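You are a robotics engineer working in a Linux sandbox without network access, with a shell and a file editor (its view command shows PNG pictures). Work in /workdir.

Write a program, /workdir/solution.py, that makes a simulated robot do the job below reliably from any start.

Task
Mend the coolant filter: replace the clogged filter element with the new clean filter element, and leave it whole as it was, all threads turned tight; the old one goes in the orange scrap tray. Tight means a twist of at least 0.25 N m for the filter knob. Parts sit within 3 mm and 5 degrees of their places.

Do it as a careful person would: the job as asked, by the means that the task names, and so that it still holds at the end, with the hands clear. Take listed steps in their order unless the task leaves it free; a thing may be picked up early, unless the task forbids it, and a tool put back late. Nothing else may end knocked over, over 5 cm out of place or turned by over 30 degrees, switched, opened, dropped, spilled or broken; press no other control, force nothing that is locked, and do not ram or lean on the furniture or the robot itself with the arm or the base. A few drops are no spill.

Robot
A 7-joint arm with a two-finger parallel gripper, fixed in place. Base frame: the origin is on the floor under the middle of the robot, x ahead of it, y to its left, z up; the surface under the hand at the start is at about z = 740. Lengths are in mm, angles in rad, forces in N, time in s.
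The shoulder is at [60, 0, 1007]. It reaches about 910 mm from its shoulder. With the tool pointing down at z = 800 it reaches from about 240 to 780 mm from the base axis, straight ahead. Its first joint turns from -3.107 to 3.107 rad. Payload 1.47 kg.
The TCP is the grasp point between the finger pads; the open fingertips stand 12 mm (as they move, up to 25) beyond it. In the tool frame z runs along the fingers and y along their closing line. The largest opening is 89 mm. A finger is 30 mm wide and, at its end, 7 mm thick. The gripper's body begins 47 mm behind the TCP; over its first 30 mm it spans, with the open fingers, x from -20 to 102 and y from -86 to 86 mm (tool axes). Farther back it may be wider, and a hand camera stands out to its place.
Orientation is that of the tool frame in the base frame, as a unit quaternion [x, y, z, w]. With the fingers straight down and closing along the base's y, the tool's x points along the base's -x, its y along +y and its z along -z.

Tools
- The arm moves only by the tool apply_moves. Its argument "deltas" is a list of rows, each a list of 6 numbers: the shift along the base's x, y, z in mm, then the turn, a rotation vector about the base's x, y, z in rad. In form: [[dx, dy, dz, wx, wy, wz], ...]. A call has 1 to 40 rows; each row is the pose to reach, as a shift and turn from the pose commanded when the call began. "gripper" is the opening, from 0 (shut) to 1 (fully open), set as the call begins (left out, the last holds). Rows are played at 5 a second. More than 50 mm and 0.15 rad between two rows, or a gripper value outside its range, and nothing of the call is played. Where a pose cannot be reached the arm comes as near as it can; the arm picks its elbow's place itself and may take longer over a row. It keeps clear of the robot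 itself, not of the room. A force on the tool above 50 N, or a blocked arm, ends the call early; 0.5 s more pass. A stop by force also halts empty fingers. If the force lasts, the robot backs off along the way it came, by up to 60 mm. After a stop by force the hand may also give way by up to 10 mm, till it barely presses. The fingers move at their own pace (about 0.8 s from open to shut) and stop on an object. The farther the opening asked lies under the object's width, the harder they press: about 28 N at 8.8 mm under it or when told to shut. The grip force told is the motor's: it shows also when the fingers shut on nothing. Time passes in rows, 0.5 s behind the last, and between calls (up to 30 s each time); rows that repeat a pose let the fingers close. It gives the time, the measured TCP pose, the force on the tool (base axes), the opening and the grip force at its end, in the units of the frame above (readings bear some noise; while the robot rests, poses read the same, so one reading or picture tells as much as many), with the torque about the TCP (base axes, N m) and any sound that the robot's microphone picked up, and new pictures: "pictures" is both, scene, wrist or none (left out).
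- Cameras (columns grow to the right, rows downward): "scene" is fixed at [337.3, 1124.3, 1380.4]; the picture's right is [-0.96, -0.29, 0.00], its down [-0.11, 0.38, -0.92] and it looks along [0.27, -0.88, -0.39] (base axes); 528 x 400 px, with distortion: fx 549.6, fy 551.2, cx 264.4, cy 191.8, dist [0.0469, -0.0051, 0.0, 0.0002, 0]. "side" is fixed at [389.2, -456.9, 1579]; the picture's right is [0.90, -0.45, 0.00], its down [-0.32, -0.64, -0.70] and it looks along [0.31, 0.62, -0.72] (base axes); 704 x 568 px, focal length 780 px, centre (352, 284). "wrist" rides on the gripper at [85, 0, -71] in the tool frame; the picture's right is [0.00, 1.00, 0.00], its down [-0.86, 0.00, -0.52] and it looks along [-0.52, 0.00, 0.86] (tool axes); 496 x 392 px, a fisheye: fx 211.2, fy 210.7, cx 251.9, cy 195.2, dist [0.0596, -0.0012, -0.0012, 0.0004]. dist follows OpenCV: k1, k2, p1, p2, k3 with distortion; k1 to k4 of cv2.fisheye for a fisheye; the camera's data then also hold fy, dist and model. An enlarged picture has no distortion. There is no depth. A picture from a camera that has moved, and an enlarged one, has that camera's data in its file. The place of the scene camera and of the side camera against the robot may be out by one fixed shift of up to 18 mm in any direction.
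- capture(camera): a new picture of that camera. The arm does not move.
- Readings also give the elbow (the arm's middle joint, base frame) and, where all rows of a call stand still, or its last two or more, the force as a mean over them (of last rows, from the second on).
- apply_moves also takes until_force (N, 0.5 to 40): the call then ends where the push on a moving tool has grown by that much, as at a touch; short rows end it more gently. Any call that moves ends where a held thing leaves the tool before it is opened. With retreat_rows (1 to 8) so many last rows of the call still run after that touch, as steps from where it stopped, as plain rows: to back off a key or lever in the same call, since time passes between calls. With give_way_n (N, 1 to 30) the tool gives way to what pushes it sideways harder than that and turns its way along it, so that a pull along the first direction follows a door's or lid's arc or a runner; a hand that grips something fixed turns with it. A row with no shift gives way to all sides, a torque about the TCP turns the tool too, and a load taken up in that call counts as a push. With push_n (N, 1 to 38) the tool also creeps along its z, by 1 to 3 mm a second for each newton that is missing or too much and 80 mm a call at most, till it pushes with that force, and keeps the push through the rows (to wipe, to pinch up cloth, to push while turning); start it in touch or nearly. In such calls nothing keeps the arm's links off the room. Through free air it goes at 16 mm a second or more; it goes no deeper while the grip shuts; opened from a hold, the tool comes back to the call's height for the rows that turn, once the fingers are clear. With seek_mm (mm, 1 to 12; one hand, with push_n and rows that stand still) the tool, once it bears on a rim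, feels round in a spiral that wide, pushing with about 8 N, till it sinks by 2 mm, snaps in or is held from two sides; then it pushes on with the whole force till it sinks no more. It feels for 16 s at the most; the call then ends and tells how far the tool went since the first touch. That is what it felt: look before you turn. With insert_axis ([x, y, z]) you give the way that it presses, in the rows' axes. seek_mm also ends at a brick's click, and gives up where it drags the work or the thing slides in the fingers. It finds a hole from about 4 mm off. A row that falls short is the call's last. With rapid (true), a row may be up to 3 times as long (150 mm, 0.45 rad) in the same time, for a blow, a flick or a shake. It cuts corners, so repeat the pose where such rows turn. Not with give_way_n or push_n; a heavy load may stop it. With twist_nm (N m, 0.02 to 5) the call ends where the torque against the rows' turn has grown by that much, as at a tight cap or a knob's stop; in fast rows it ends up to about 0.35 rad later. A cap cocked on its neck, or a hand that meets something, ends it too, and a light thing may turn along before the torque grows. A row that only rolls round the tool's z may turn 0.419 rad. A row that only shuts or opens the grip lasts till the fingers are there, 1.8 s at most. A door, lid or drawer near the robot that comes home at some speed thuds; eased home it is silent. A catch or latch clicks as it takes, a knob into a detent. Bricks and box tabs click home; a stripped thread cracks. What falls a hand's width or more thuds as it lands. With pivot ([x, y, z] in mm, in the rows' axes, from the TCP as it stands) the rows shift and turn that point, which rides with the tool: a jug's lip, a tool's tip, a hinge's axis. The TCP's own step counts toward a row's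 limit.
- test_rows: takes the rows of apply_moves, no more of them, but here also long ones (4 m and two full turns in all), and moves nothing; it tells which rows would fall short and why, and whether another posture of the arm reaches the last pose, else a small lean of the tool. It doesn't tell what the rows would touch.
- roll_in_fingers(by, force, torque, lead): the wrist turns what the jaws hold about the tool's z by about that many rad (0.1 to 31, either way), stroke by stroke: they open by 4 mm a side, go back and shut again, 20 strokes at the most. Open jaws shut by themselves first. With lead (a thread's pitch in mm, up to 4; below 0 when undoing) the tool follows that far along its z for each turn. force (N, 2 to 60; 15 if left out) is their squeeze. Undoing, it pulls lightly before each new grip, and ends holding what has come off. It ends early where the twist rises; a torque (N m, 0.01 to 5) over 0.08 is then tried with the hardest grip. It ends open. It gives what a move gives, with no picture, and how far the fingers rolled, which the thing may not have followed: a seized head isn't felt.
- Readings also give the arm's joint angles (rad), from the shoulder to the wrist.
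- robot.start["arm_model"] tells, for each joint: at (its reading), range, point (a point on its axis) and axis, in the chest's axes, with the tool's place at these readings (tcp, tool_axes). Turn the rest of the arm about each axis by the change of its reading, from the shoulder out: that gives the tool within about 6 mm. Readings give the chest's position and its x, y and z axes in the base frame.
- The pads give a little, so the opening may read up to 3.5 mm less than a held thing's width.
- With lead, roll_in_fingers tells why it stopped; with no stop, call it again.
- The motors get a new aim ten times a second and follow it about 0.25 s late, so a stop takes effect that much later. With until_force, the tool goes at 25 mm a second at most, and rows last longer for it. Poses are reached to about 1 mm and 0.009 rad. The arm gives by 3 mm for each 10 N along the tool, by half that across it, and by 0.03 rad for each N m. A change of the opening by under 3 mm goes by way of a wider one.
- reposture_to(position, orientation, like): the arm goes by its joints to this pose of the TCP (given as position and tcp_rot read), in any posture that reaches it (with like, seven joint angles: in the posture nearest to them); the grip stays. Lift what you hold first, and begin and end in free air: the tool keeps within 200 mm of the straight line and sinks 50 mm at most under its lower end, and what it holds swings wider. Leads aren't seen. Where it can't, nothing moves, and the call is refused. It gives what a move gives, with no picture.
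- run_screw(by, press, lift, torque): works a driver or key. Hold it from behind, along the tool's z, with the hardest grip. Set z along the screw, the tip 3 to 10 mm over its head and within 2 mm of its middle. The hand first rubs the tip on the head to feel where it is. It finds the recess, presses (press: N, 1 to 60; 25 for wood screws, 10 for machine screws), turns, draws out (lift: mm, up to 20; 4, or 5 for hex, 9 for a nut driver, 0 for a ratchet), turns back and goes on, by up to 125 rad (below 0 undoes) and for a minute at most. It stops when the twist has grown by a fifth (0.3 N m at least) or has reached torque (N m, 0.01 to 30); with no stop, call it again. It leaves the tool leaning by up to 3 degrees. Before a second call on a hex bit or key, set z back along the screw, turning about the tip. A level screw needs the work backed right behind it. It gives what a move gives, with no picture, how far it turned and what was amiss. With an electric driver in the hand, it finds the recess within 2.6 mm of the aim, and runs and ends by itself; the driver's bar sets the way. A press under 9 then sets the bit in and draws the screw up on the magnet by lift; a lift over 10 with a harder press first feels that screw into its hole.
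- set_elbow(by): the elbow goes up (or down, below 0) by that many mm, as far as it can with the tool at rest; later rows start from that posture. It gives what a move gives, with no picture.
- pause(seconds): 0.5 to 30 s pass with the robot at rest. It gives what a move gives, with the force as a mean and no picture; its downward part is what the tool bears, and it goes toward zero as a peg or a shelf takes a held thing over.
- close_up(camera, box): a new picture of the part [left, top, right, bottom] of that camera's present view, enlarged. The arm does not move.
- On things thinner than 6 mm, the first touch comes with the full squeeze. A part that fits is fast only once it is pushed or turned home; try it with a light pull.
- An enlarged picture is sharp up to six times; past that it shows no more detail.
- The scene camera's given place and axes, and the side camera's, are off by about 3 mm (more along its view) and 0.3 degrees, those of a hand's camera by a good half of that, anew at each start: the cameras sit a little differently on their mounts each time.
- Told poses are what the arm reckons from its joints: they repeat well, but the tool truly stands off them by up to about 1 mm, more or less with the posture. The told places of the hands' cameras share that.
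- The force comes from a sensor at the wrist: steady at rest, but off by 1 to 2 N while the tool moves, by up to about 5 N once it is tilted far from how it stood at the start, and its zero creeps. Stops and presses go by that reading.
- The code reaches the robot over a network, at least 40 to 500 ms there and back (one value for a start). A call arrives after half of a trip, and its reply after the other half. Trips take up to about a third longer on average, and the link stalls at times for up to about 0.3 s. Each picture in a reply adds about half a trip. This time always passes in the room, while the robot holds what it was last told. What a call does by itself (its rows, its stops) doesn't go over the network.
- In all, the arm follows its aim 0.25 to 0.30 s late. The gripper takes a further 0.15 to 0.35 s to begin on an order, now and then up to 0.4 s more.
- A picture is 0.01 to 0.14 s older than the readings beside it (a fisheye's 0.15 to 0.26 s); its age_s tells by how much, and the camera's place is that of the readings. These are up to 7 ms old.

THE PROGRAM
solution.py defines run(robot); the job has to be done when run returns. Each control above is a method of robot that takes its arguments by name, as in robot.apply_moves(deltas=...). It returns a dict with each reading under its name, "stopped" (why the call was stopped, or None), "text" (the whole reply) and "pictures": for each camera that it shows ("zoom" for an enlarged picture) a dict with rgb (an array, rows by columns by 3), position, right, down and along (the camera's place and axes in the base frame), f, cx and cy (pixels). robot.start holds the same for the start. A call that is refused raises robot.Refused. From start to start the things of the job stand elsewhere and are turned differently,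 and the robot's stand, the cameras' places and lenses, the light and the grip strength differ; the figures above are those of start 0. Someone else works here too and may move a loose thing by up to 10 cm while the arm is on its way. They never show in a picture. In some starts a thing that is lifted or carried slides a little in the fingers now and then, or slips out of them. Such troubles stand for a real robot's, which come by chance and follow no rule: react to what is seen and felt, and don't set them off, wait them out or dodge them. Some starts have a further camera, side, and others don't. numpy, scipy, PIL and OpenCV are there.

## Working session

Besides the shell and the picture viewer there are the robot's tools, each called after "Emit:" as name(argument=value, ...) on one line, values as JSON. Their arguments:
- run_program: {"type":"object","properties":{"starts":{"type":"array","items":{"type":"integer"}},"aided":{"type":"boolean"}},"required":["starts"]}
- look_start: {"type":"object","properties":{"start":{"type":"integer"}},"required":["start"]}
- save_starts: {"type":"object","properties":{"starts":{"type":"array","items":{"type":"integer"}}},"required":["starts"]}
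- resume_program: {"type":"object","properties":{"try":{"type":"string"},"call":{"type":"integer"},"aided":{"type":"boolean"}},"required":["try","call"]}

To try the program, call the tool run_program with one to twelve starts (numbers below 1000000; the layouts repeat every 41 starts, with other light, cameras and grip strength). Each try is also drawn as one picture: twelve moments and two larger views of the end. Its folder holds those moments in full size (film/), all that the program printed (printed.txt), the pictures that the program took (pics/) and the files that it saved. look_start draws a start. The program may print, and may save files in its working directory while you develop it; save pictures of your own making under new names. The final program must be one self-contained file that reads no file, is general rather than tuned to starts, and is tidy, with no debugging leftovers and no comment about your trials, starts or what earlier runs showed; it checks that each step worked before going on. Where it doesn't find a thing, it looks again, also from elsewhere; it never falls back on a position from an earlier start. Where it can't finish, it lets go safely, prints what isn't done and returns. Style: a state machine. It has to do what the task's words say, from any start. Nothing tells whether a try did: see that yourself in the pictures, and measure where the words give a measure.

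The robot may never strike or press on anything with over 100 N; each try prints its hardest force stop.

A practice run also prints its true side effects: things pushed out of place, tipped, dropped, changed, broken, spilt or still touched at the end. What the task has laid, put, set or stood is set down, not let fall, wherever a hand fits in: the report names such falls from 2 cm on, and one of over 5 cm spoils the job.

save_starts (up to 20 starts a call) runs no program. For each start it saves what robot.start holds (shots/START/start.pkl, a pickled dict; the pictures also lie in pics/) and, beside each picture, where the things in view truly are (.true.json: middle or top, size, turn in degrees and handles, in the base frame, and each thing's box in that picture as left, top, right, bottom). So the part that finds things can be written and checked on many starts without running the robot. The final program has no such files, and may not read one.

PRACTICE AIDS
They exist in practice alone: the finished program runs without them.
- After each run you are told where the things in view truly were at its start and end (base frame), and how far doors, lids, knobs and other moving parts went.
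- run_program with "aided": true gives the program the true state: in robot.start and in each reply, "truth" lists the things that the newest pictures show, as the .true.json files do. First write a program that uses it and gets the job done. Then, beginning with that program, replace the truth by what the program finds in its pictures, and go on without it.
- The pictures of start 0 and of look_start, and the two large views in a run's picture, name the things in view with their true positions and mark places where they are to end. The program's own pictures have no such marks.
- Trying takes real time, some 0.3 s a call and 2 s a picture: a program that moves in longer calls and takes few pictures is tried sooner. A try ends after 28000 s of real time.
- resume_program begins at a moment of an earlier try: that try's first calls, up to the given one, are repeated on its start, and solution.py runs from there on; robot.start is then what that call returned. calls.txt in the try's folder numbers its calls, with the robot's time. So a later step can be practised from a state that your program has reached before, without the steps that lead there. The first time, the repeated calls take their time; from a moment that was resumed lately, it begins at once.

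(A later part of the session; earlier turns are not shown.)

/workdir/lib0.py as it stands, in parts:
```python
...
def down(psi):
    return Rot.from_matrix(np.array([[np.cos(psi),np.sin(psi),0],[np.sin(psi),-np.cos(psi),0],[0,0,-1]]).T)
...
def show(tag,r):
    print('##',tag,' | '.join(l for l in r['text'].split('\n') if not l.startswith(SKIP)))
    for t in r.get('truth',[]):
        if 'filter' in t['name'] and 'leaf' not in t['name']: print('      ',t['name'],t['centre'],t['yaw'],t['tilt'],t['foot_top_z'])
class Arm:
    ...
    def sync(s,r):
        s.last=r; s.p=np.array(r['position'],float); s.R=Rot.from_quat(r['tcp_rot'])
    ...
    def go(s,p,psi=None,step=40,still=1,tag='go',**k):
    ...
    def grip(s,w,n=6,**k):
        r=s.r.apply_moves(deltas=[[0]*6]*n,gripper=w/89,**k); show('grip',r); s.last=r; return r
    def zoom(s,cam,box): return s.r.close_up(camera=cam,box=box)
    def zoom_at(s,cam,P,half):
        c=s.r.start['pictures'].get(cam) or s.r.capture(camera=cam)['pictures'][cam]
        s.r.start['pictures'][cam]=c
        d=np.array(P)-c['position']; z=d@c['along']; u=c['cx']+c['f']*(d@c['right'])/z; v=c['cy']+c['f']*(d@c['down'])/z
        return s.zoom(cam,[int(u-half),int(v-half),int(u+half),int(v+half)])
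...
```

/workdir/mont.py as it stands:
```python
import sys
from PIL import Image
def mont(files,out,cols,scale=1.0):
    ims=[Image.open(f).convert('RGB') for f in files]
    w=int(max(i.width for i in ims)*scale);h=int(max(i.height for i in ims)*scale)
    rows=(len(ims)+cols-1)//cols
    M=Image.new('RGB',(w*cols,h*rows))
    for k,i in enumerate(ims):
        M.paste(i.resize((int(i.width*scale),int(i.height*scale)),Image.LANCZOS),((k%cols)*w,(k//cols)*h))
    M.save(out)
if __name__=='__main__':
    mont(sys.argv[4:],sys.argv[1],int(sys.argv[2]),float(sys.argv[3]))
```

View /workdir/v/a.png

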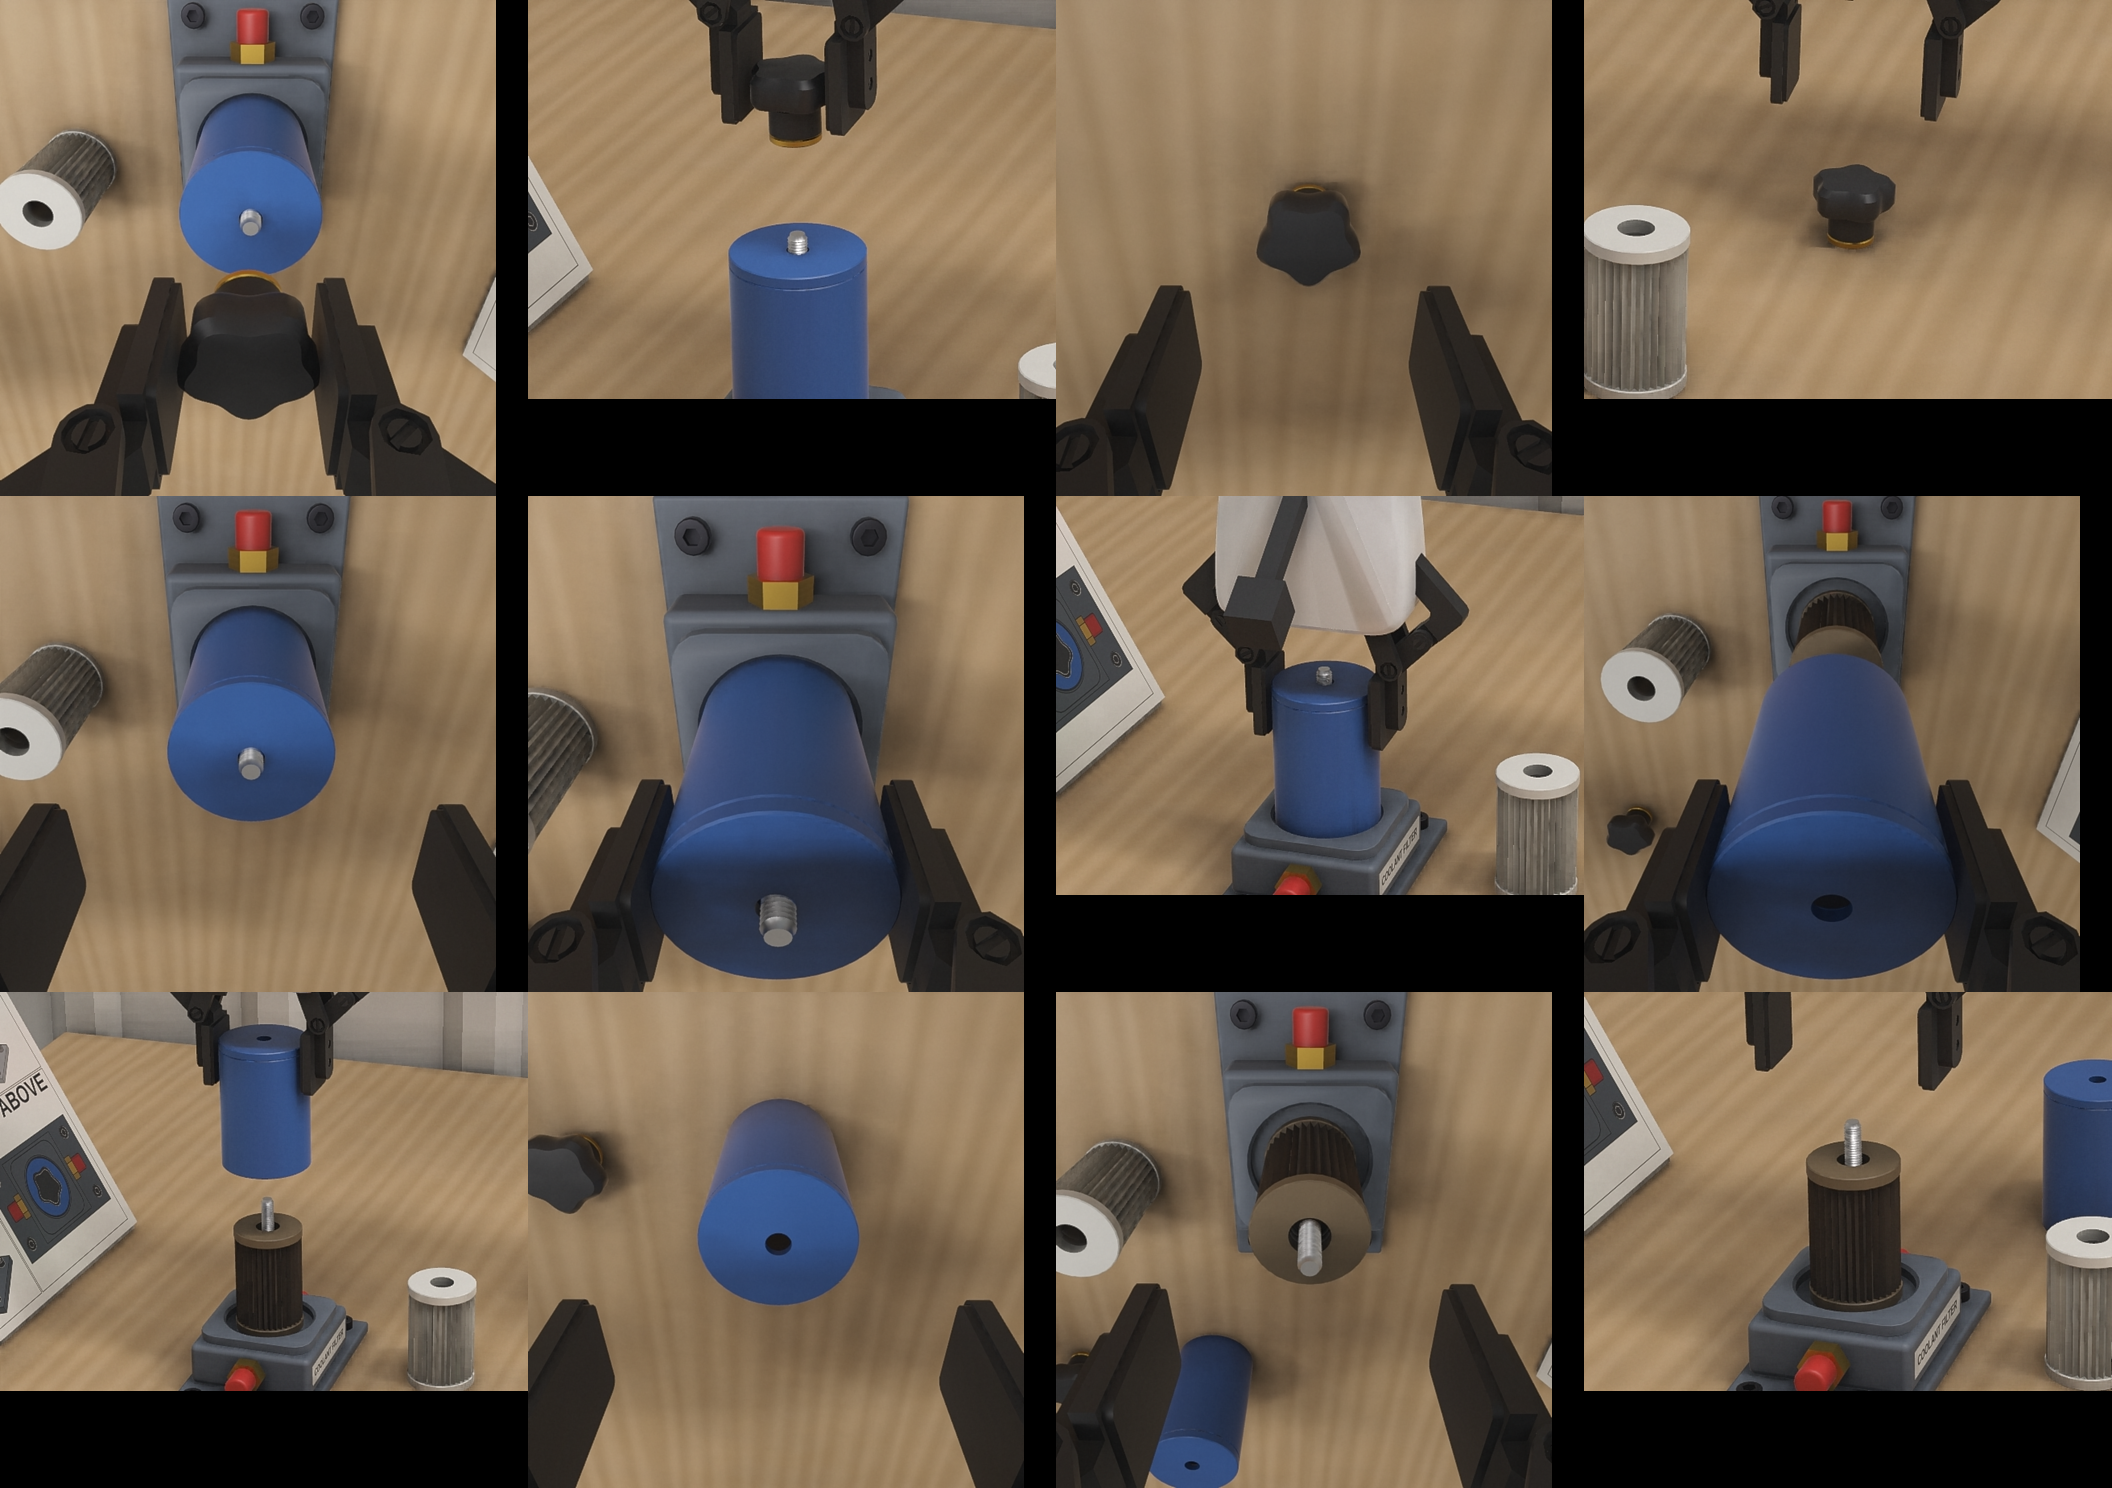

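View /workdir/v/b.png

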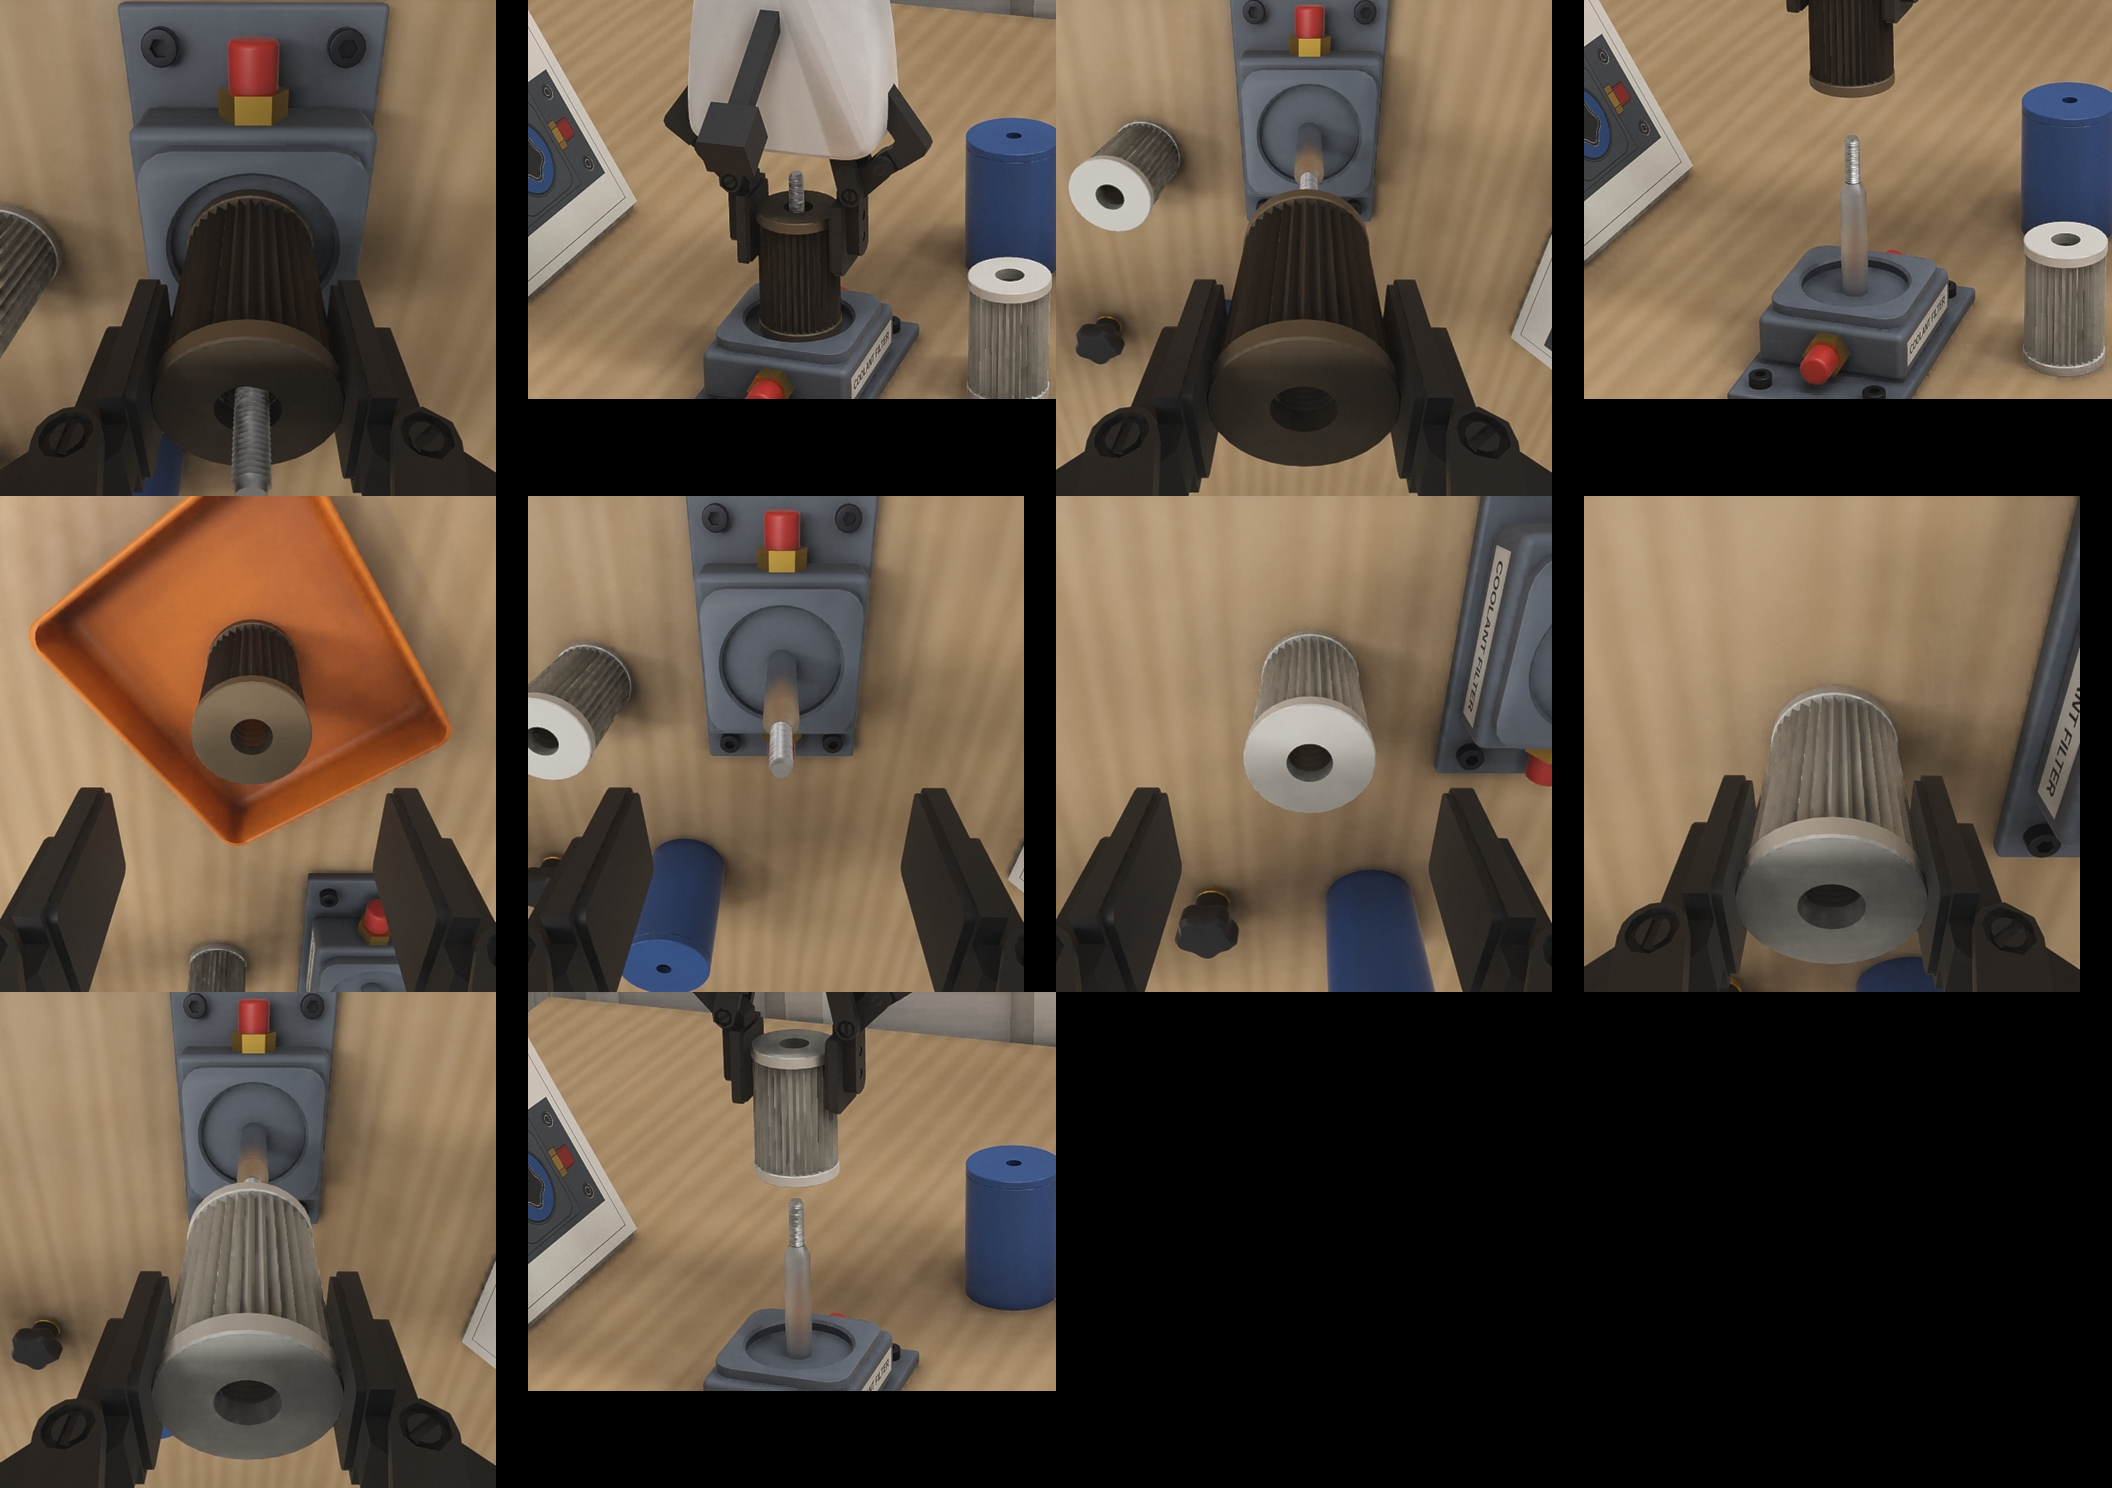

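```bash
cd /workdir; head -3 runs/004_start0/calls.txt; tail -2 runs/004_start0/calls.txt; cat lib0.py > solution.py; cat >> solution.py <<'E'
def run(robot):
    a=Arm(robot); x,y=730,30
    W=[150,100,350,300]
    def z(P=None,h=45):
        a.zoom('wrist',W)
        if P is not None: show('z',a.zoom_at('scene',P,h))
    K=[560,-150]; B=[660,-150]
    a.go([x,y,940])
    a.go([x,y,836],step=4,until_force=5,tag='touch')
    a.grip(70)
    a.go([x,y,910]); z()
    a.go(B+[910],gripper=1)
    a.go(B+[814],step=15)
    a.grip(45); z()
    a.go(B+[955]); a.go([x,y,955])
    a.go([x,y,846],step=4,until_force=5,tag='touch'); z([x,y,850])
    a.grip(89)
    a.go([x,y,910]); z()
    a.go(K+[910],gripper=60/89)
    a.go(K+[773],step=15)
    a.grip(25); z()
    a.go(K+[920]); a.go([x,y,920]);a.go([x,y,905])
    a.go([x,y,890],step=1,until_force=4,tag='touch'); z([x,y,860],35)
    r=robot.apply_moves(deltas=[[0]*6]*5,push_n=5); show('push',r); a.sync(r)
    r=robot.apply_moves(deltas=[[0,0,0,0,0,-0.2*(i+1)] for i in range(20)],push_n=5,twist_nm=0.2); show('turn',r); a.sync(r)
    z([x,y,860],35)
    for i in range(3):
        r=robot.roll_in_fingers(by=20,force=20,torque=0.4,lead=1.25); show('roll',r); a.sync(r)
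        z([x,y,860],35)
        if a.last['stopped']: break
    a.go([x,y,950]); z([x,y,860],35)
E
```

```text
1 5.4 s apply_moves
2 7.5 s apply_moves
3 7.7 s close_up
73 252.7 s close_up
74 252.9 s close_up
```

Emit:
resume_program(try="004_start0", call=74, aided=true)

```text
start 0: the program ran to its end; ended at 451 s after 41 calls; force stops 3, the hardest at 66 N; side effects: none; picture: runs/005_start0/film.png
truly, at the start (base frame, mm): clean filter element middle [621.0, 6.0, 775.0], turned 100.0 degrees; filter bowl middle [730.0, 30.0, 817.0], turned -90.0 degrees; filter knob middle [729.0, 30.0, 873.0], turned -90.0 degrees; orange scrap tray top [648.0, 258.0, 744.0], turned -55.0 degrees
truly, at the end (base frame, mm): clean filter element middle [621.0, 6.0, 775.0], turned 100.0 degrees; filter bowl middle [779.0, -153.0, 768.0], turned 162.0 degrees; filter knob middle [729.0, 31.0, 873.0], turned -131.0 degrees; clogged filter element middle [730.0, 31.0, 811.0], turned -90.0 degrees; orange scrap tray top [648.0, 258.0, 744.0], turned -55.0 degrees; filter leaflet middle [1012.0, 45.0, 873.0], turned -94.0 degrees; scrap tray middle [648.0, 258.0, 757.0], turned -55.0 degrees
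]
       filter bowl [779.0, -153.0, 768.0] 162.0 90 [729.0, 807.0]
       filter knob [729.0, 30.0, 876.0] -79.0 0 [861.0, 891.0]
       clogged filter element [730.0, 31.0, 811.0] -90.0 0 [776.0, 846.0]
## z 5.72 times; it has an f, cx and cy of its own
       clean filter element [621.0, 6.0, 775.0] 100.0 0 [740.0, 810.0]
       filter bowl [779.0, -153.0, 768.0] 162.0 90 [729.0, 807.0]
       filter knob [729.0, 30.0, 876.0] -79.0 0 [861.0, 891.0]
       clogged filter element [730.0, 31.0, 811.0] -90.0 0 [776.0, 846.0]
## roll time: 449.2 | position: [731.1, 31.2, 893.7] | tcp_rot: [0.981, -0.193, 0.0, -0.002] | force: [0.1, -0.1, -0.4] | mean force: [0.15, 0.3, -0.16] | moment: [-0.01, 0.02, 0.0] | width: 55.1 | grasp_force: 0.1 | joint angles: [0.068, 0.796, -0.037, 1.096, 0.031, 1.25, 0.419] | stops so far: 3, the hardest at 66 N | fingers rolled: 13.474 | strokes: 8 | stopped: the twist at the wrist rose to the torque asked for
       clean filter element [621.0, 6.0, 775.0] 100.0 0 [740.0, 810.0]
       filter bowl [779.0, -153.0, 768.0] 162.0 90 [729.0, 807.0]
       filter knob [729.0, 31.0, 873.0] -131.0 0 [858.0, 888.0]
       clogged filter element [730.0, 31.0, 811.0] -90.0 0 [776.0, 846.0]
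## z 5.72 times; it has an f, cx and cy of its own
       clean filter element [621.0, 6.0, 775.0] 100.0 0 [740.0, 810.0]
       filter bowl [779.0, -153.0, 768.0] 162.0 90 [729.0, 807.0]
       filter knob [729.0, 31.0, 873.0] -131.0 0 [858.0, 888.0]
       clogged filter element [730.0, 31.0, 811.0] -90.0 0 [776.0, 846.0]
## go time: 450.8 | position: [729.1, 30.0, 950.6] | tcp_rot: [0.981, -0.193, 0.001, -0.002] | force: [0.0, -0.2, -0.7] | moment: [0.01, 0.01, 0.0] | width: 55.1 | grasp_force: 0.0 | joint angles: [0.065, 0.777, -0.038, 0.967, 0.03, 1.396, 0.419] | joints allow a turn about the tool's z of: [2.793, -3.665] | stops so far: 3, the hardest at 66 N
       clean filter element [621.0, 6.0, 775.0] 100.0 0 [740.0, 810.0]
       filter bowl [779.0, -153.0, 768.0] 162.0 90 [729.0, 807.0]
       filter knob [729.0, 31.0, 873.0] -131.0 0 [858.0, 888.0]
       clogged filter element [730.0, 31.0, 811.0] -90.0 0 [776.0, 846.0]
## z 5.72 times; it has an f, cx and cy of its own
       clean filter element [621.0, 6.0, 775.0] 100.0 0 [740.0, 810.0]
       filter bowl [779.0, -153.0, 768.0] 162.0 90 [729.0, 807.0]
       filter knob [729.0, 31.0, 873.0] -131.0 0 [858.0, 888.0]
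       clogged filter element [730.0, 31.0, 811.0] -90.0 0 [776.0, 846.0]
```

```bash
cd /workdir; grep -A3 -E '## (touch|grip|push|turn|roll)' runs/005_start0/printed.txt | sed 's/joint angles[^|]*|//;s/joints allow[^|]*//' | cut -c1-500; python3 mont.py v/a.png 4 0.8 $(ls runs/005_start0/pics/*zoom*.png | tail -16)
```

```text
## touch time: 256.7 | position: [768.8, 38.8, 899.3] | tcp_rot: [0.705, 0.709, 0.021, 0.015] | force: [-0.2, 0.2, 0.1] | moment: [-0.05, 0.07, 0.0] | width: 54.0 | grasp_force: 27.8 |  | stops so far: 3, the hardest at 66 N | stopped in row 17: the force on the tool changed by as much as was asked; the commanded pose now lies on the row's line, as far along as the tool got
       clean filter element [621.0, 6.0, 775.0] 100.0 0 [740.0, 810.0]
       filter bowl [769.0, 40.0, 888.0] -75.0 3 [846.0, 931.0]
       filter knob [560.0, -151.0, 755.0] 0.0 0 [740.0, 770.0]
--
## grip time: 258.9 | position: [768.8, 38.8, 899.3] | tcp_rot: [0.704, 0.709, 0.02, 0.014] | force: [0.4, 0.5, -0.2] | mean force: [0.33, 0.42, -0.16] | moment: [-0.07, 0.0, 0.0] | width: 69.5 | grasp_force: 0.1 |  | stops so far: 3, the hardest at 66 N
       clean filter element [621.0, 6.0, 775.0] 100.0 0 [740.0, 810.0]
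       filter bowl [768.0, 41.0, 882.0] -75.0 12 [836.0, 928.0]
       filter knob [560.0, -151.0, 755.0] 0.0 0 [740.0, 770.0]
--
## grip time: 267.1 | position: [659.5, -150.1, 813.7] | tcp_rot: [0.705, 0.709, 0.001, 0.002] | force: [-0.1, 0.2, -0.2] | mean force: [-0.14, 0.13, -0.19] | moment: [-0.05, -0.02, 0.0] | width: 44.8 | grasp_force: 0.0 |  | stops so far: 3, the hardest at 66 N
       clean filter element [621.0, 6.0, 775.0] 100.0 0 [740.0, 810.0]
       filter bowl [779.0, -153.0, 768.0] 162.0 90 [729.0, 807.0]
       filter knob [560.0, -151.0, 755.0] 0.0 0 [740.0, 770.0]
--
## touch time: 276.6 | position: [730.2, 29.9, 867.6] | tcp_rot: [0.705, 0.709, 0.001, 0.003] | force: [0.1, -0.1, 0.6] | moment: [0.04, 0.03, 0.01] | width: 44.8 | grasp_force: 0.1 |  | stops so far: 3, the hardest at 66 N | stopped in row 26: the force on the tool changed by as much as was asked; the commanded pose now lies on the row's line, as far along as the tool got
       clean filter element [621.0, 6.0, 775.0] 100.0 0 [740.0, 810.0]
       filter bowl [779.0, -153.0, 768.0] 162.0 90 [729.0, 807.0]
       filter knob [560.0, -151.0, 755.0] 0.0 0 [740.0, 770.0]
--
## grip time: 279.7 | position: [728.9, 30.0, 867.5] | tcp_rot: [0.706, 0.708, 0.001, 0.003] | force: [-0.2, 0.1, -0.4] | mean force: [-0.08, 0.12, -0.27] | moment: [-0.04, -0.03, 0.01] | width: 88.9 | grasp_force: 0.0 |  | stops so far: 3, the hardest at 66 N
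       clean filter element [621.0, 6.0, 775.0] 100.0 0 [740.0, 810.0]
       filter bowl [779.0, -153.0, 768.0] 162.0 90 [729.0, 807.0]
       filter knob [560.0, -151.0, 755.0] 0.0 0 [740.0, 770.0]
--
## grip time: 288.7 | position: [559.0, -150.7, 772.8] | tcp_rot: [0.706, 0.708, -0.001, -0.003] | force: [0.2, 0.1, 0.8] | mean force: [0.04, 0.07, 0.58] | moment: [-0.04, 0.07, 0.01] | width: 37.2 | grasp_force: 27.3 |  | stops so far: 3, the hardest at 66 N
       clean filter element [621.0, 6.0, 775.0] 100.0 0 [740.0, 810.0]
       filter bowl [779.0, -153.0, 768.0] 162.0 90 [729.0, 807.0]
       filter knob [559.0, -151.0, 755.0] 0.0 0 [740.0, 771.0]
--
## touch time: 296.3 | position: [730.4, 29.3, 898.1] | tcp_rot: [0.706, 0.708, 0.001, -0.002] | force: [0.1, 0.2, 0.1] | moment: [-0.04, -0.06, 0.0] | width: 37.2 | grasp_force: 28.0 |  | stops so far: 3, the hardest at 66 N | stopped in row 9: the force on the tool changed by as much as was asked; the commanded pose now lies on the row's line, as far along as the tool got
       clean filter element [621.0, 6.0, 775.0] 100.0 0 [740.0, 810.0]
       filter bowl [779.0, -153.0, 768.0] 162.0 90 [729.0, 807.0]
       filter knob [730.0, 29.0, 880.0] 0.0 0 [865.0, 895.0]
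--
## push time: 298.3 | position: [730.3, 29.3, 898.1] | tcp_rot: [0.706, 0.708, 0.001, -0.001] | force: [0.6, -1.1, 6.2] | mean force: [1.71, -0.77, 4.07] | moment: [0.01, 0.09, 0.02] | width: 37.2 | grasp_force: 28.0 |  | stops so far: 3, the hardest at 66 N
       clean filter element [621.0, 6.0, 775.0] 100.0 0 [740.0, 810.0]
       filter bowl [779.0, -153.0, 768.0] 162.0 90 [729.0, 807.0]
       filter knob [730.0, 29.0, 880.0] 0.0 0 [865.0, 895.0]
--
## turn time: 302.9 | position: [730.9, 31.2, 897.0] | tcp_rot: [-0.354, 0.935, -0.001, 0.003] | force: [2.8, 1.4, 3.5] | moment: [0.01, -0.04, 0.05] | width: 37.2 | grasp_force: 28.3 |  | stops so far: 3, the hardest at 66 N
       clean filter element [621.0, 6.0, 775.0] 100.0 0 [740.0, 810.0]
       filter bowl [779.0, -153.0, 768.0] 162.0 90 [729.0, 807.0]
       filter knob [731.0, 31.0, 879.0] 131.0 0 [864.0, 894.0]
--
## roll time: 367.8 | position: [730.0, 30.3, 894.5] | tcp_rot: [-0.096, 0.995, -0.003, 0.0] | force: [-0.1, 0.4, -0.6] | mean force: [-0.01, 0.11, -1.02] | moment: [-0.08, -0.01, 0.0] | width: 54.7 | grasp_force: 0.0 |  stops so far: 3, the hardest at 66 N | fingers rolled: 16.232 | strokes: 6
       clean filter element [621.0, 6.0, 775.0] 100.0 0 [740.0, 810.0]
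       filter bowl [779.0, -153.0, 768.0] 162.0 90 [729.0, 807.0]
       filter knob [729.0, 30.0, 876.0] -79.0 0 [861.0, 891.0]
--
## roll time: 449.2 | position: [731.1, 31.2, 893.7] | tcp_rot: [0.981, -0.193, 0.0, -0.002] | force: [0.1, -0.1, -0.4] | mean force: [0.15, 0.3, -0.16] | moment: [-0.01, 0.02, 0.0] | width: 55.1 | grasp_force: 0.1 |  stops so far: 3, the hardest at 66 N | fingers rolled: 13.474 | strokes: 8 | stopped: the twist at the wrist rose to the torque asked for
       clean filter element [621.0, 6.0, 775.0] 100.0 0 [740.0, 810.0]
       filter bowl [779.0, -153.0, 768.0] 162.0 90 [729.0, 807.0]
       filter knob [729.0, 31.0, 873.0] -131.0 0 [858.0, 888.0]
```

View /workdir/v/a.png

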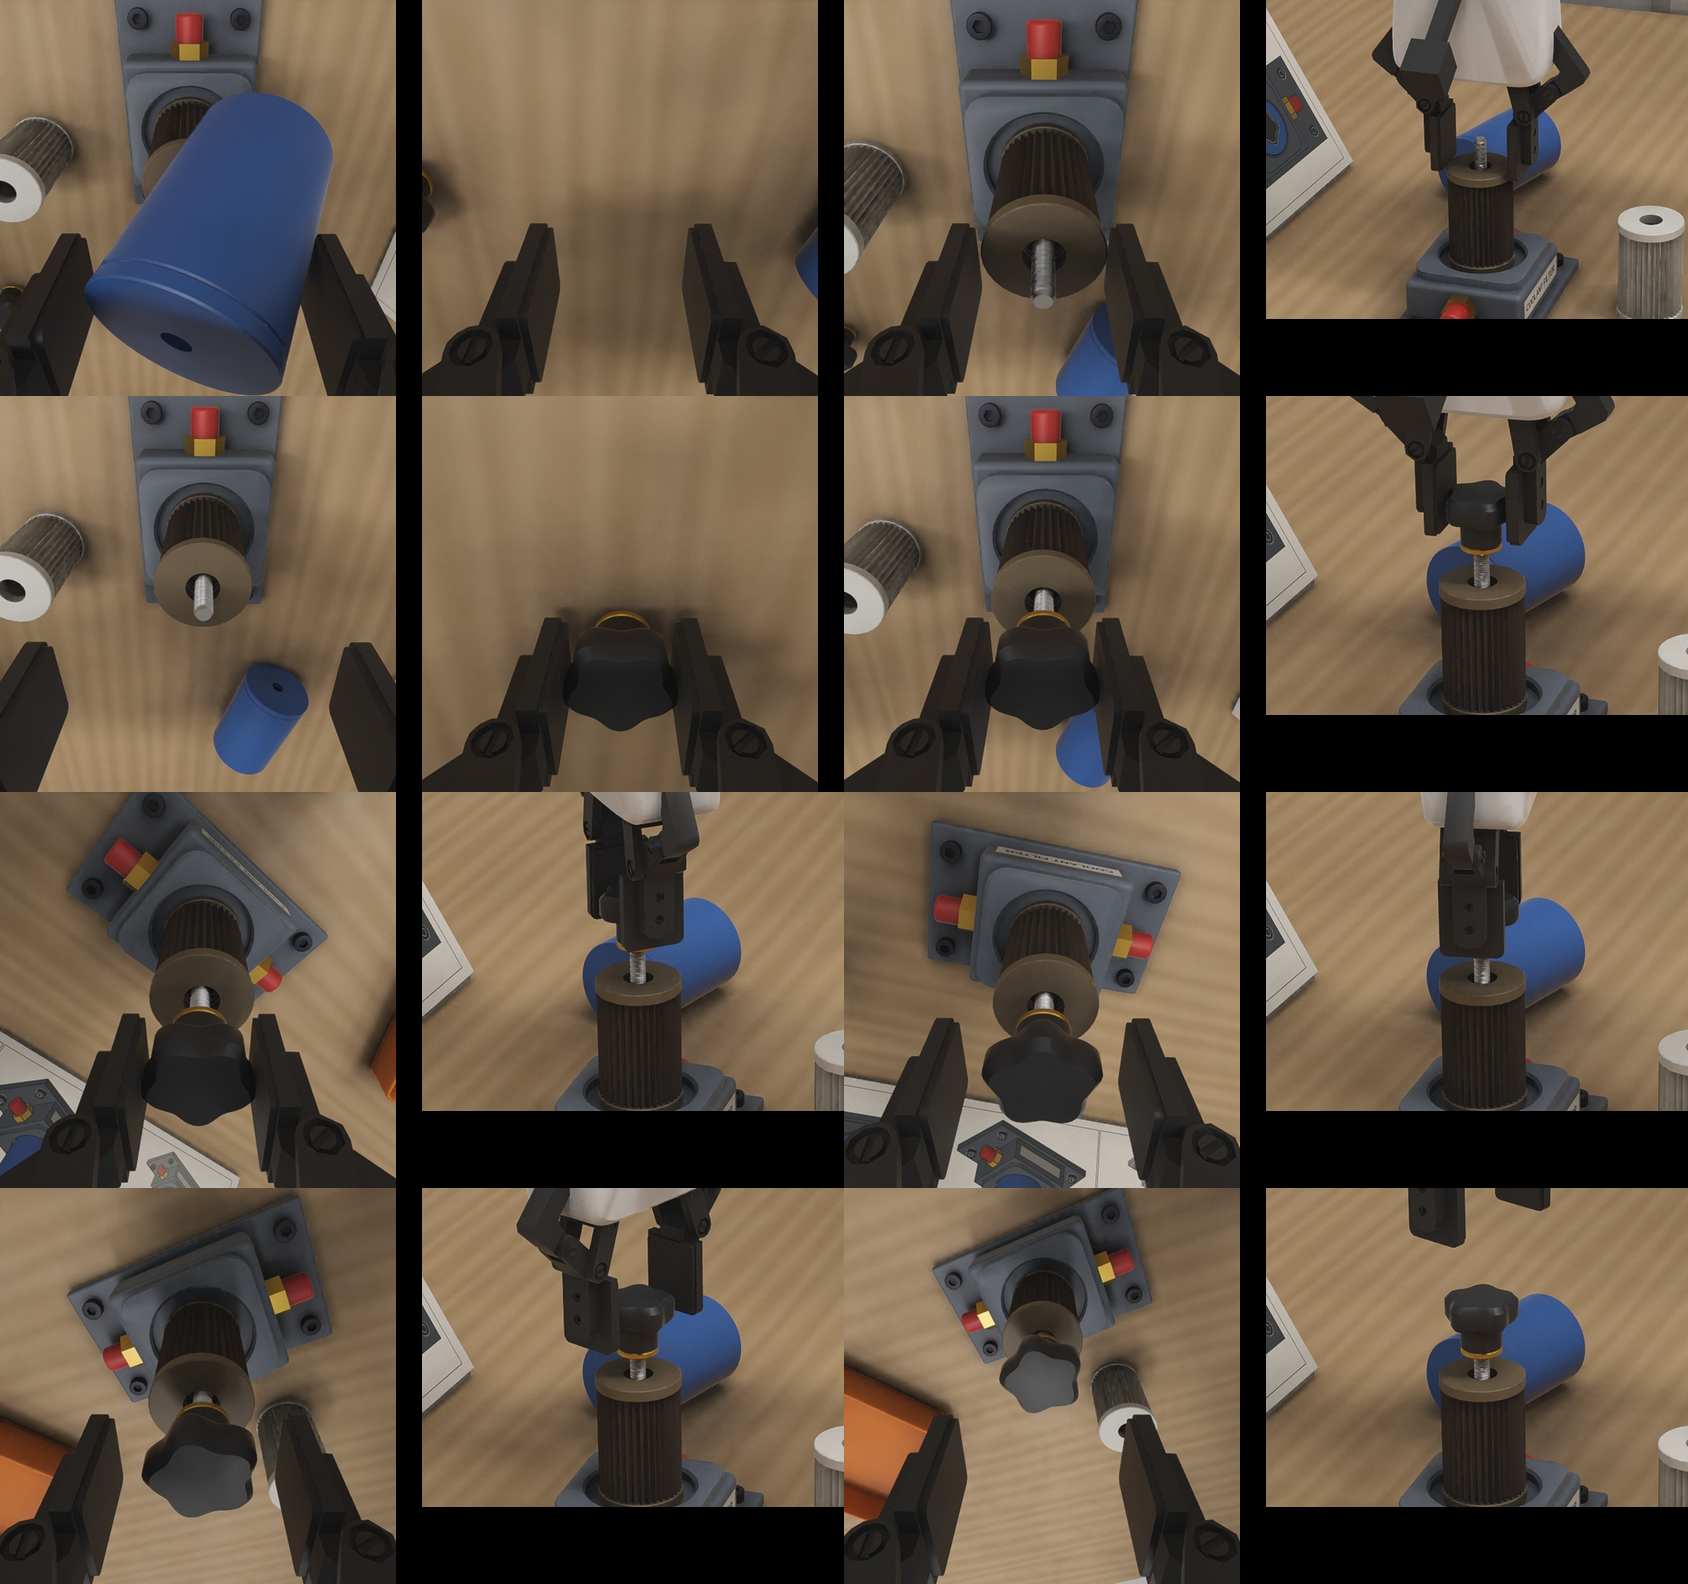

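```bash
cd /workdir; paste <(sed -n 14,74p runs/004_start0/calls.txt) <(sed -n 14,74p runs/005_start0/calls.txt) | head -40; ls runs/005_start0/pics | head -70 | tr '\n' ' '; ls runs/005_start0/film
```

```text
14 179.2 s roll_in_fingers	14 179.2 s roll_in_fingers
15 179.3 s close_up	15 179.3 s close_up
16 179.5 s close_up	16 179.5 s close_up
17 181.0 s apply_moves	17 181.0 s apply_moves
18 184.1 s apply_moves	18 184.1 s apply_moves
19 184.2 s close_up	19 184.2 s close_up
20 184.3 s capture	20 184.3 s capture
21 184.5 s close_up	21 184.5 s close_up
22 186.8 s apply_moves	22 186.8 s apply_moves
23 188.2 s apply_moves	23 188.2 s apply_moves
24 190.4 s apply_moves	24 190.4 s apply_moves
25 192.9 s apply_moves	25 192.9 s apply_moves
26 194.1 s apply_moves	26 194.1 s apply_moves
27 194.2 s close_up	27 194.2 s close_up
28 194.4 s close_up	28 194.4 s close_up
29 195.9 s apply_moves	29 195.9 s apply_moves
30 198.2 s apply_moves	30 198.2 s apply_moves
31 198.3 s close_up	31 198.3 s close_up
32 200.0 s apply_moves	32 200.0 s apply_moves
33 202.4 s apply_moves	33 202.4 s apply_moves
34 202.6 s close_up	34 202.6 s close_up
35 202.7 s close_up	35 202.7 s close_up
36 206.0 s apply_moves	36 205.2 s apply_moves
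37 206.1 s close_up	37 205.3 s close_up
38 206.3 s close_up	38 205.4 s close_up
39 208.2 s apply_moves	39 207.5 s apply_moves
40 210.0 s apply_moves	40 209.1 s apply_moves
41 212.2 s apply_moves	41 212.0 s apply_moves
42 214.7 s apply_moves	42 214.4 s apply_moves
43 215.9 s apply_moves	43 215.7 s apply_moves
44 216.1 s close_up	44 215.8 s close_up
45 217.4 s apply_moves	45 217.1 s apply_moves
46 219.4 s apply_moves	46 219.1 s apply_moves
47 219.5 s close_up	47 219.2 s close_up
48 219.7 s close_up	48 219.4 s close_up
49 221.6 s apply_moves	49 221.3 s apply_moves
50 224.0 s apply_moves	50 222.5 s apply_moves
51 224.1 s close_up	51 222.6 s close_up
52 224.3 s close_up	52 222.8 s close_up
53 227.6 s apply_moves	53 226.1 s apply_moves
087_zoom.json 087_zoom.png 093_zoom.json 093_zoom.png 098_zoom.json 098_zoom.png 102_zoom.json 102_zoom.png 103_scene.json 103_scene.png 104_zoom.json 104_zoom.png 107_zoom.json 107_zoom.png 111_zoom.json 111_zoom.png 117_zoom.json 117_zoom.png 118_zoom.json 118_zoom.png 121_zoom.json 121_zoom.png 122_zoom.json 122_zoom.png 125_zoom.json 125_zoom.png 126_zoom.json 126_zoom.png 129_zoom.json 129_zoom.png 130_zoom.json 130_zoom.png 132_zoom.json 132_zoom.png 133_zoom.json 133_zoom.png 00_179s.png
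01_190s.png
02_202s.png
03_214s.png
04_226s.png
05_239s.png
06_267s.png
07_277s.png
08_293s.png
09_368s.png
10_449s.png
11_451s.png
```

View /workdir/runs/005_start0/film.png

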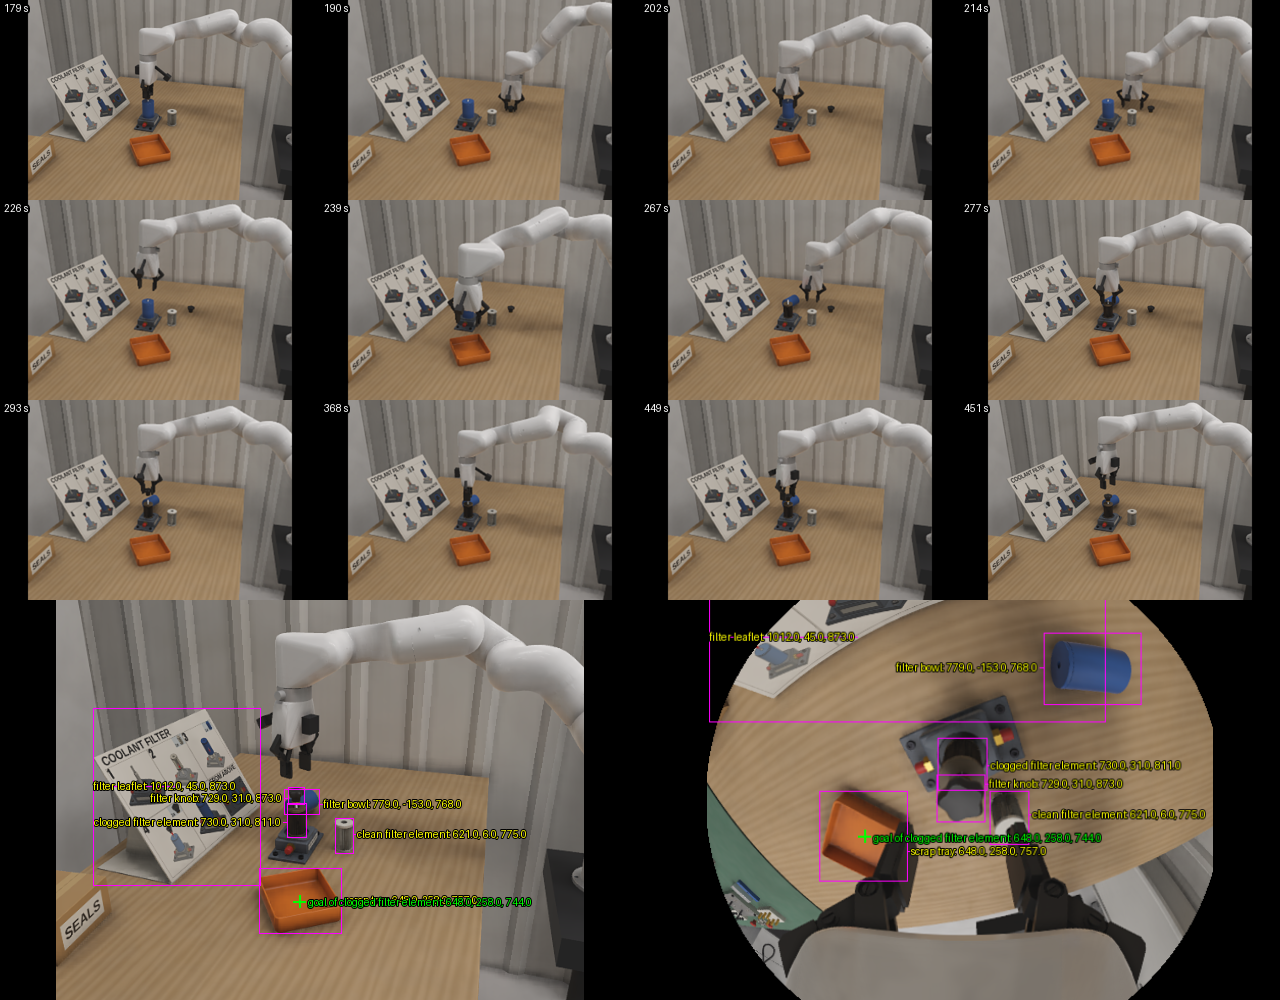

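```bash
cd /workdir; cat lib0.py > solution.py; cat >> solution.py <<'E'
def run(robot):
    a=Arm(robot); x,y=730,30
    def gop(p,R):
        d=np.array(p)-a.p; w=(R*a.R.inv()).as_rotvec(); n=int(max(np.linalg.norm(d)/30,np.linalg.norm(w)/0.12))+1
        rows=[list(d*(i+1)/n)+list(w*(i+1)/n) for i in range(n)]
        r=robot.apply_moves(deltas=rows+rows[-1:]*2); show('gop',r); a.last=r; a.p=np.array(p,float); a.R=R
    a.go([x,y,940],step=15)
    a.go([x,y,940],0)
    K=[520,-150]
    a.go(K+[900])
    a.go(K+[785])
    a.go(K+[760],step=2,until_force=3,tag='touch')
    a.grip(89)
    a.go(K+[830])
    for pitch,dist in ((0.547,160),(0,160),(-0.65,170)):
        R=Rot.from_rotvec([0,-pitch,0])*down(0)
        cam=np.array(K+[758])-dist*R.apply([-0.52,0,0.854])
        gop(cam-R.apply([85,0,-71]),R)
        a.zoom('wrist',[212,155,292,235])
    gop(K+[1000],down(0))
    for psi in (0.0,np.pi/2):
        a.go([450,350,1000],psi)
        a.zoom_at('scene',[450,350,1090],100)
    R=Rot.from_rotvec([0,-0.547,0])*down(0)
    gop(np.array([480,50,1250])-R.apply([85,0,-71]),R)
    robot.capture(camera='wrist')
    a.zoom('wrist',[90,0,410,250])
E
```

```text
(no output)
```

Emit:
resume_program(try="003_start0", call=16, aided=true)

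```text
start 0: the program ran to its end; ended at 217 s after 22 calls; force stops 0; side effects: none; picture: runs/006_start0/film.png
truly, at the start (base frame, mm): clean filter element middle [621.0, 6.0, 775.0], turned 100.0 degrees; filter bowl middle [730.0, 30.0, 817.0], turned -90.0 degrees; filter knob middle [729.0, 30.0, 873.0], turned -90.0 degrees; orange scrap tray top [648.0, 258.0, 744.0], turned -55.0 degrees
truly, at the end (base frame, mm): clean filter element middle [621.0, 6.0, 775.0], turned 100.0 degrees; filter bowl middle [730.0, 30.0, 817.0], turned -90.0 degrees; filter knob middle [519.0, -150.0, 755.0], turned -90.0 degrees; orange scrap tray top [648.0, 258.0, 744.0], turned -55.0 degrees
ment: [-0.03, -0.01, 0.02] | width: 88.5 | grasp_force: 0.0 | joint angles: [-0.171, 0.958, -0.091, 1.058, -0.075, 1.761, -0.239] | joints allow a turn about the tool's z of: [3.665, -3.142]
       clean filter element [621.0, 6.0, 775.0] 100.0 0 [740.0, 810.0]
       filter bowl [730.0, 30.0, 817.0] -90.0 0 [776.0, 858.0]
       filter knob [519.0, -150.0, 755.0] -90.0 0 [740.0, 770.0]
## gop time: 205.8 | position: [519.4, -149.9, 1000.1] | tcp_rot: [1.0, 0.002, 0.004, -0.001] | force: [-0.3, 0.1, -0.3] | mean force: [-0.32, 0.13, 0.13] | moment: [-0.04, -0.03, 0.01] | width: 88.5 | grasp_force: 0.2 | joint angles: [-0.218, 0.021, -0.099, 1.923, 0.005, 1.192, -0.325] | joints allow a turn about the tool's z of: [3.316, -2.618]
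       clean filter element [621.0, 6.0, 775.0] 100.0 0 [740.0, 810.0]
       filter bowl [730.0, 30.0, 817.0] -90.0 0 [776.0, 858.0]
       filter knob [519.0, -150.0, 755.0] -90.0 0 [740.0, 770.0]
## go time: 209.4 | position: [449.7, 350.3, 999.7] | tcp_rot: [1.0, 0.003, 0.003, -0.001] | force: [0.1, -0.4, 0.2] | moment: [0.04, 0.01, 0.0] | width: 88.5 | grasp_force: 0.1 | joint angles: [0.309, 0.175, 0.461, 1.754, -0.084, 1.227, 0.789] | joints allow a turn about the tool's z of: [2.269, -4.363]
       clean filter element [621.0, 6.0, 775.0] 100.0 0 [740.0, 810.0]
       filter bowl [730.0, 30.0, 817.0] -90.0 0 [776.0, 858.0]
       filter knob [519.0, -150.0, 755.0] -90.0 0 [740.0, 770.0]
## go time: 212.9 | position: [449.8, 349.8, 999.7] | tcp_rot: [0.706, 0.708, 0.002, -0.002] | force: [-0.4, 0.4, 0.0] | moment: [-0.07, -0.06, -0.01] | width: 88.5 | grasp_force: 0.0 | joint angles: [0.202, 0.185, 0.574, 1.754, -0.101, 1.227, -0.77] | joints allow a turn about the tool's z of: [3.84, -2.793]
       clean filter element [621.0, 6.0, 775.0] 100.0 0 [740.0, 810.0]
       filter bowl [730.0, 30.0, 817.0] -90.0 0 [776.0, 858.0]
       filter knob [519.0, -150.0, 755.0] -90.0 0 [740.0, 770.0]
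## gop time: 217.0 | position: [444.3, 49.8, 1145.2] | tcp_rot: [0.962, 0.002, 0.272, 0.0] | force: [-0.3, 0.1, -0.3] | mean force: [-0.41, -0.06, -0.05] | moment: [-0.01, -0.05, -0.01] | width: 88.5 | grasp_force: 0.0 | joint angles: [-0.241, -0.754, 0.281, 2.351, 0.22, 0.974, -0.056] | joints allow a turn about the tool's z of: [2.094, -4.014]
       clean filter element [621.0, 6.0, 775.0] 100.0 0 [740.0, 810.0]
       filter bowl [730.0, 30.0, 817.0] -90.0 0 [776.0, 858.0]
       filter knob [519.0, -150.0, 755.0] -90.0 0 [740.0, 770.0]
```

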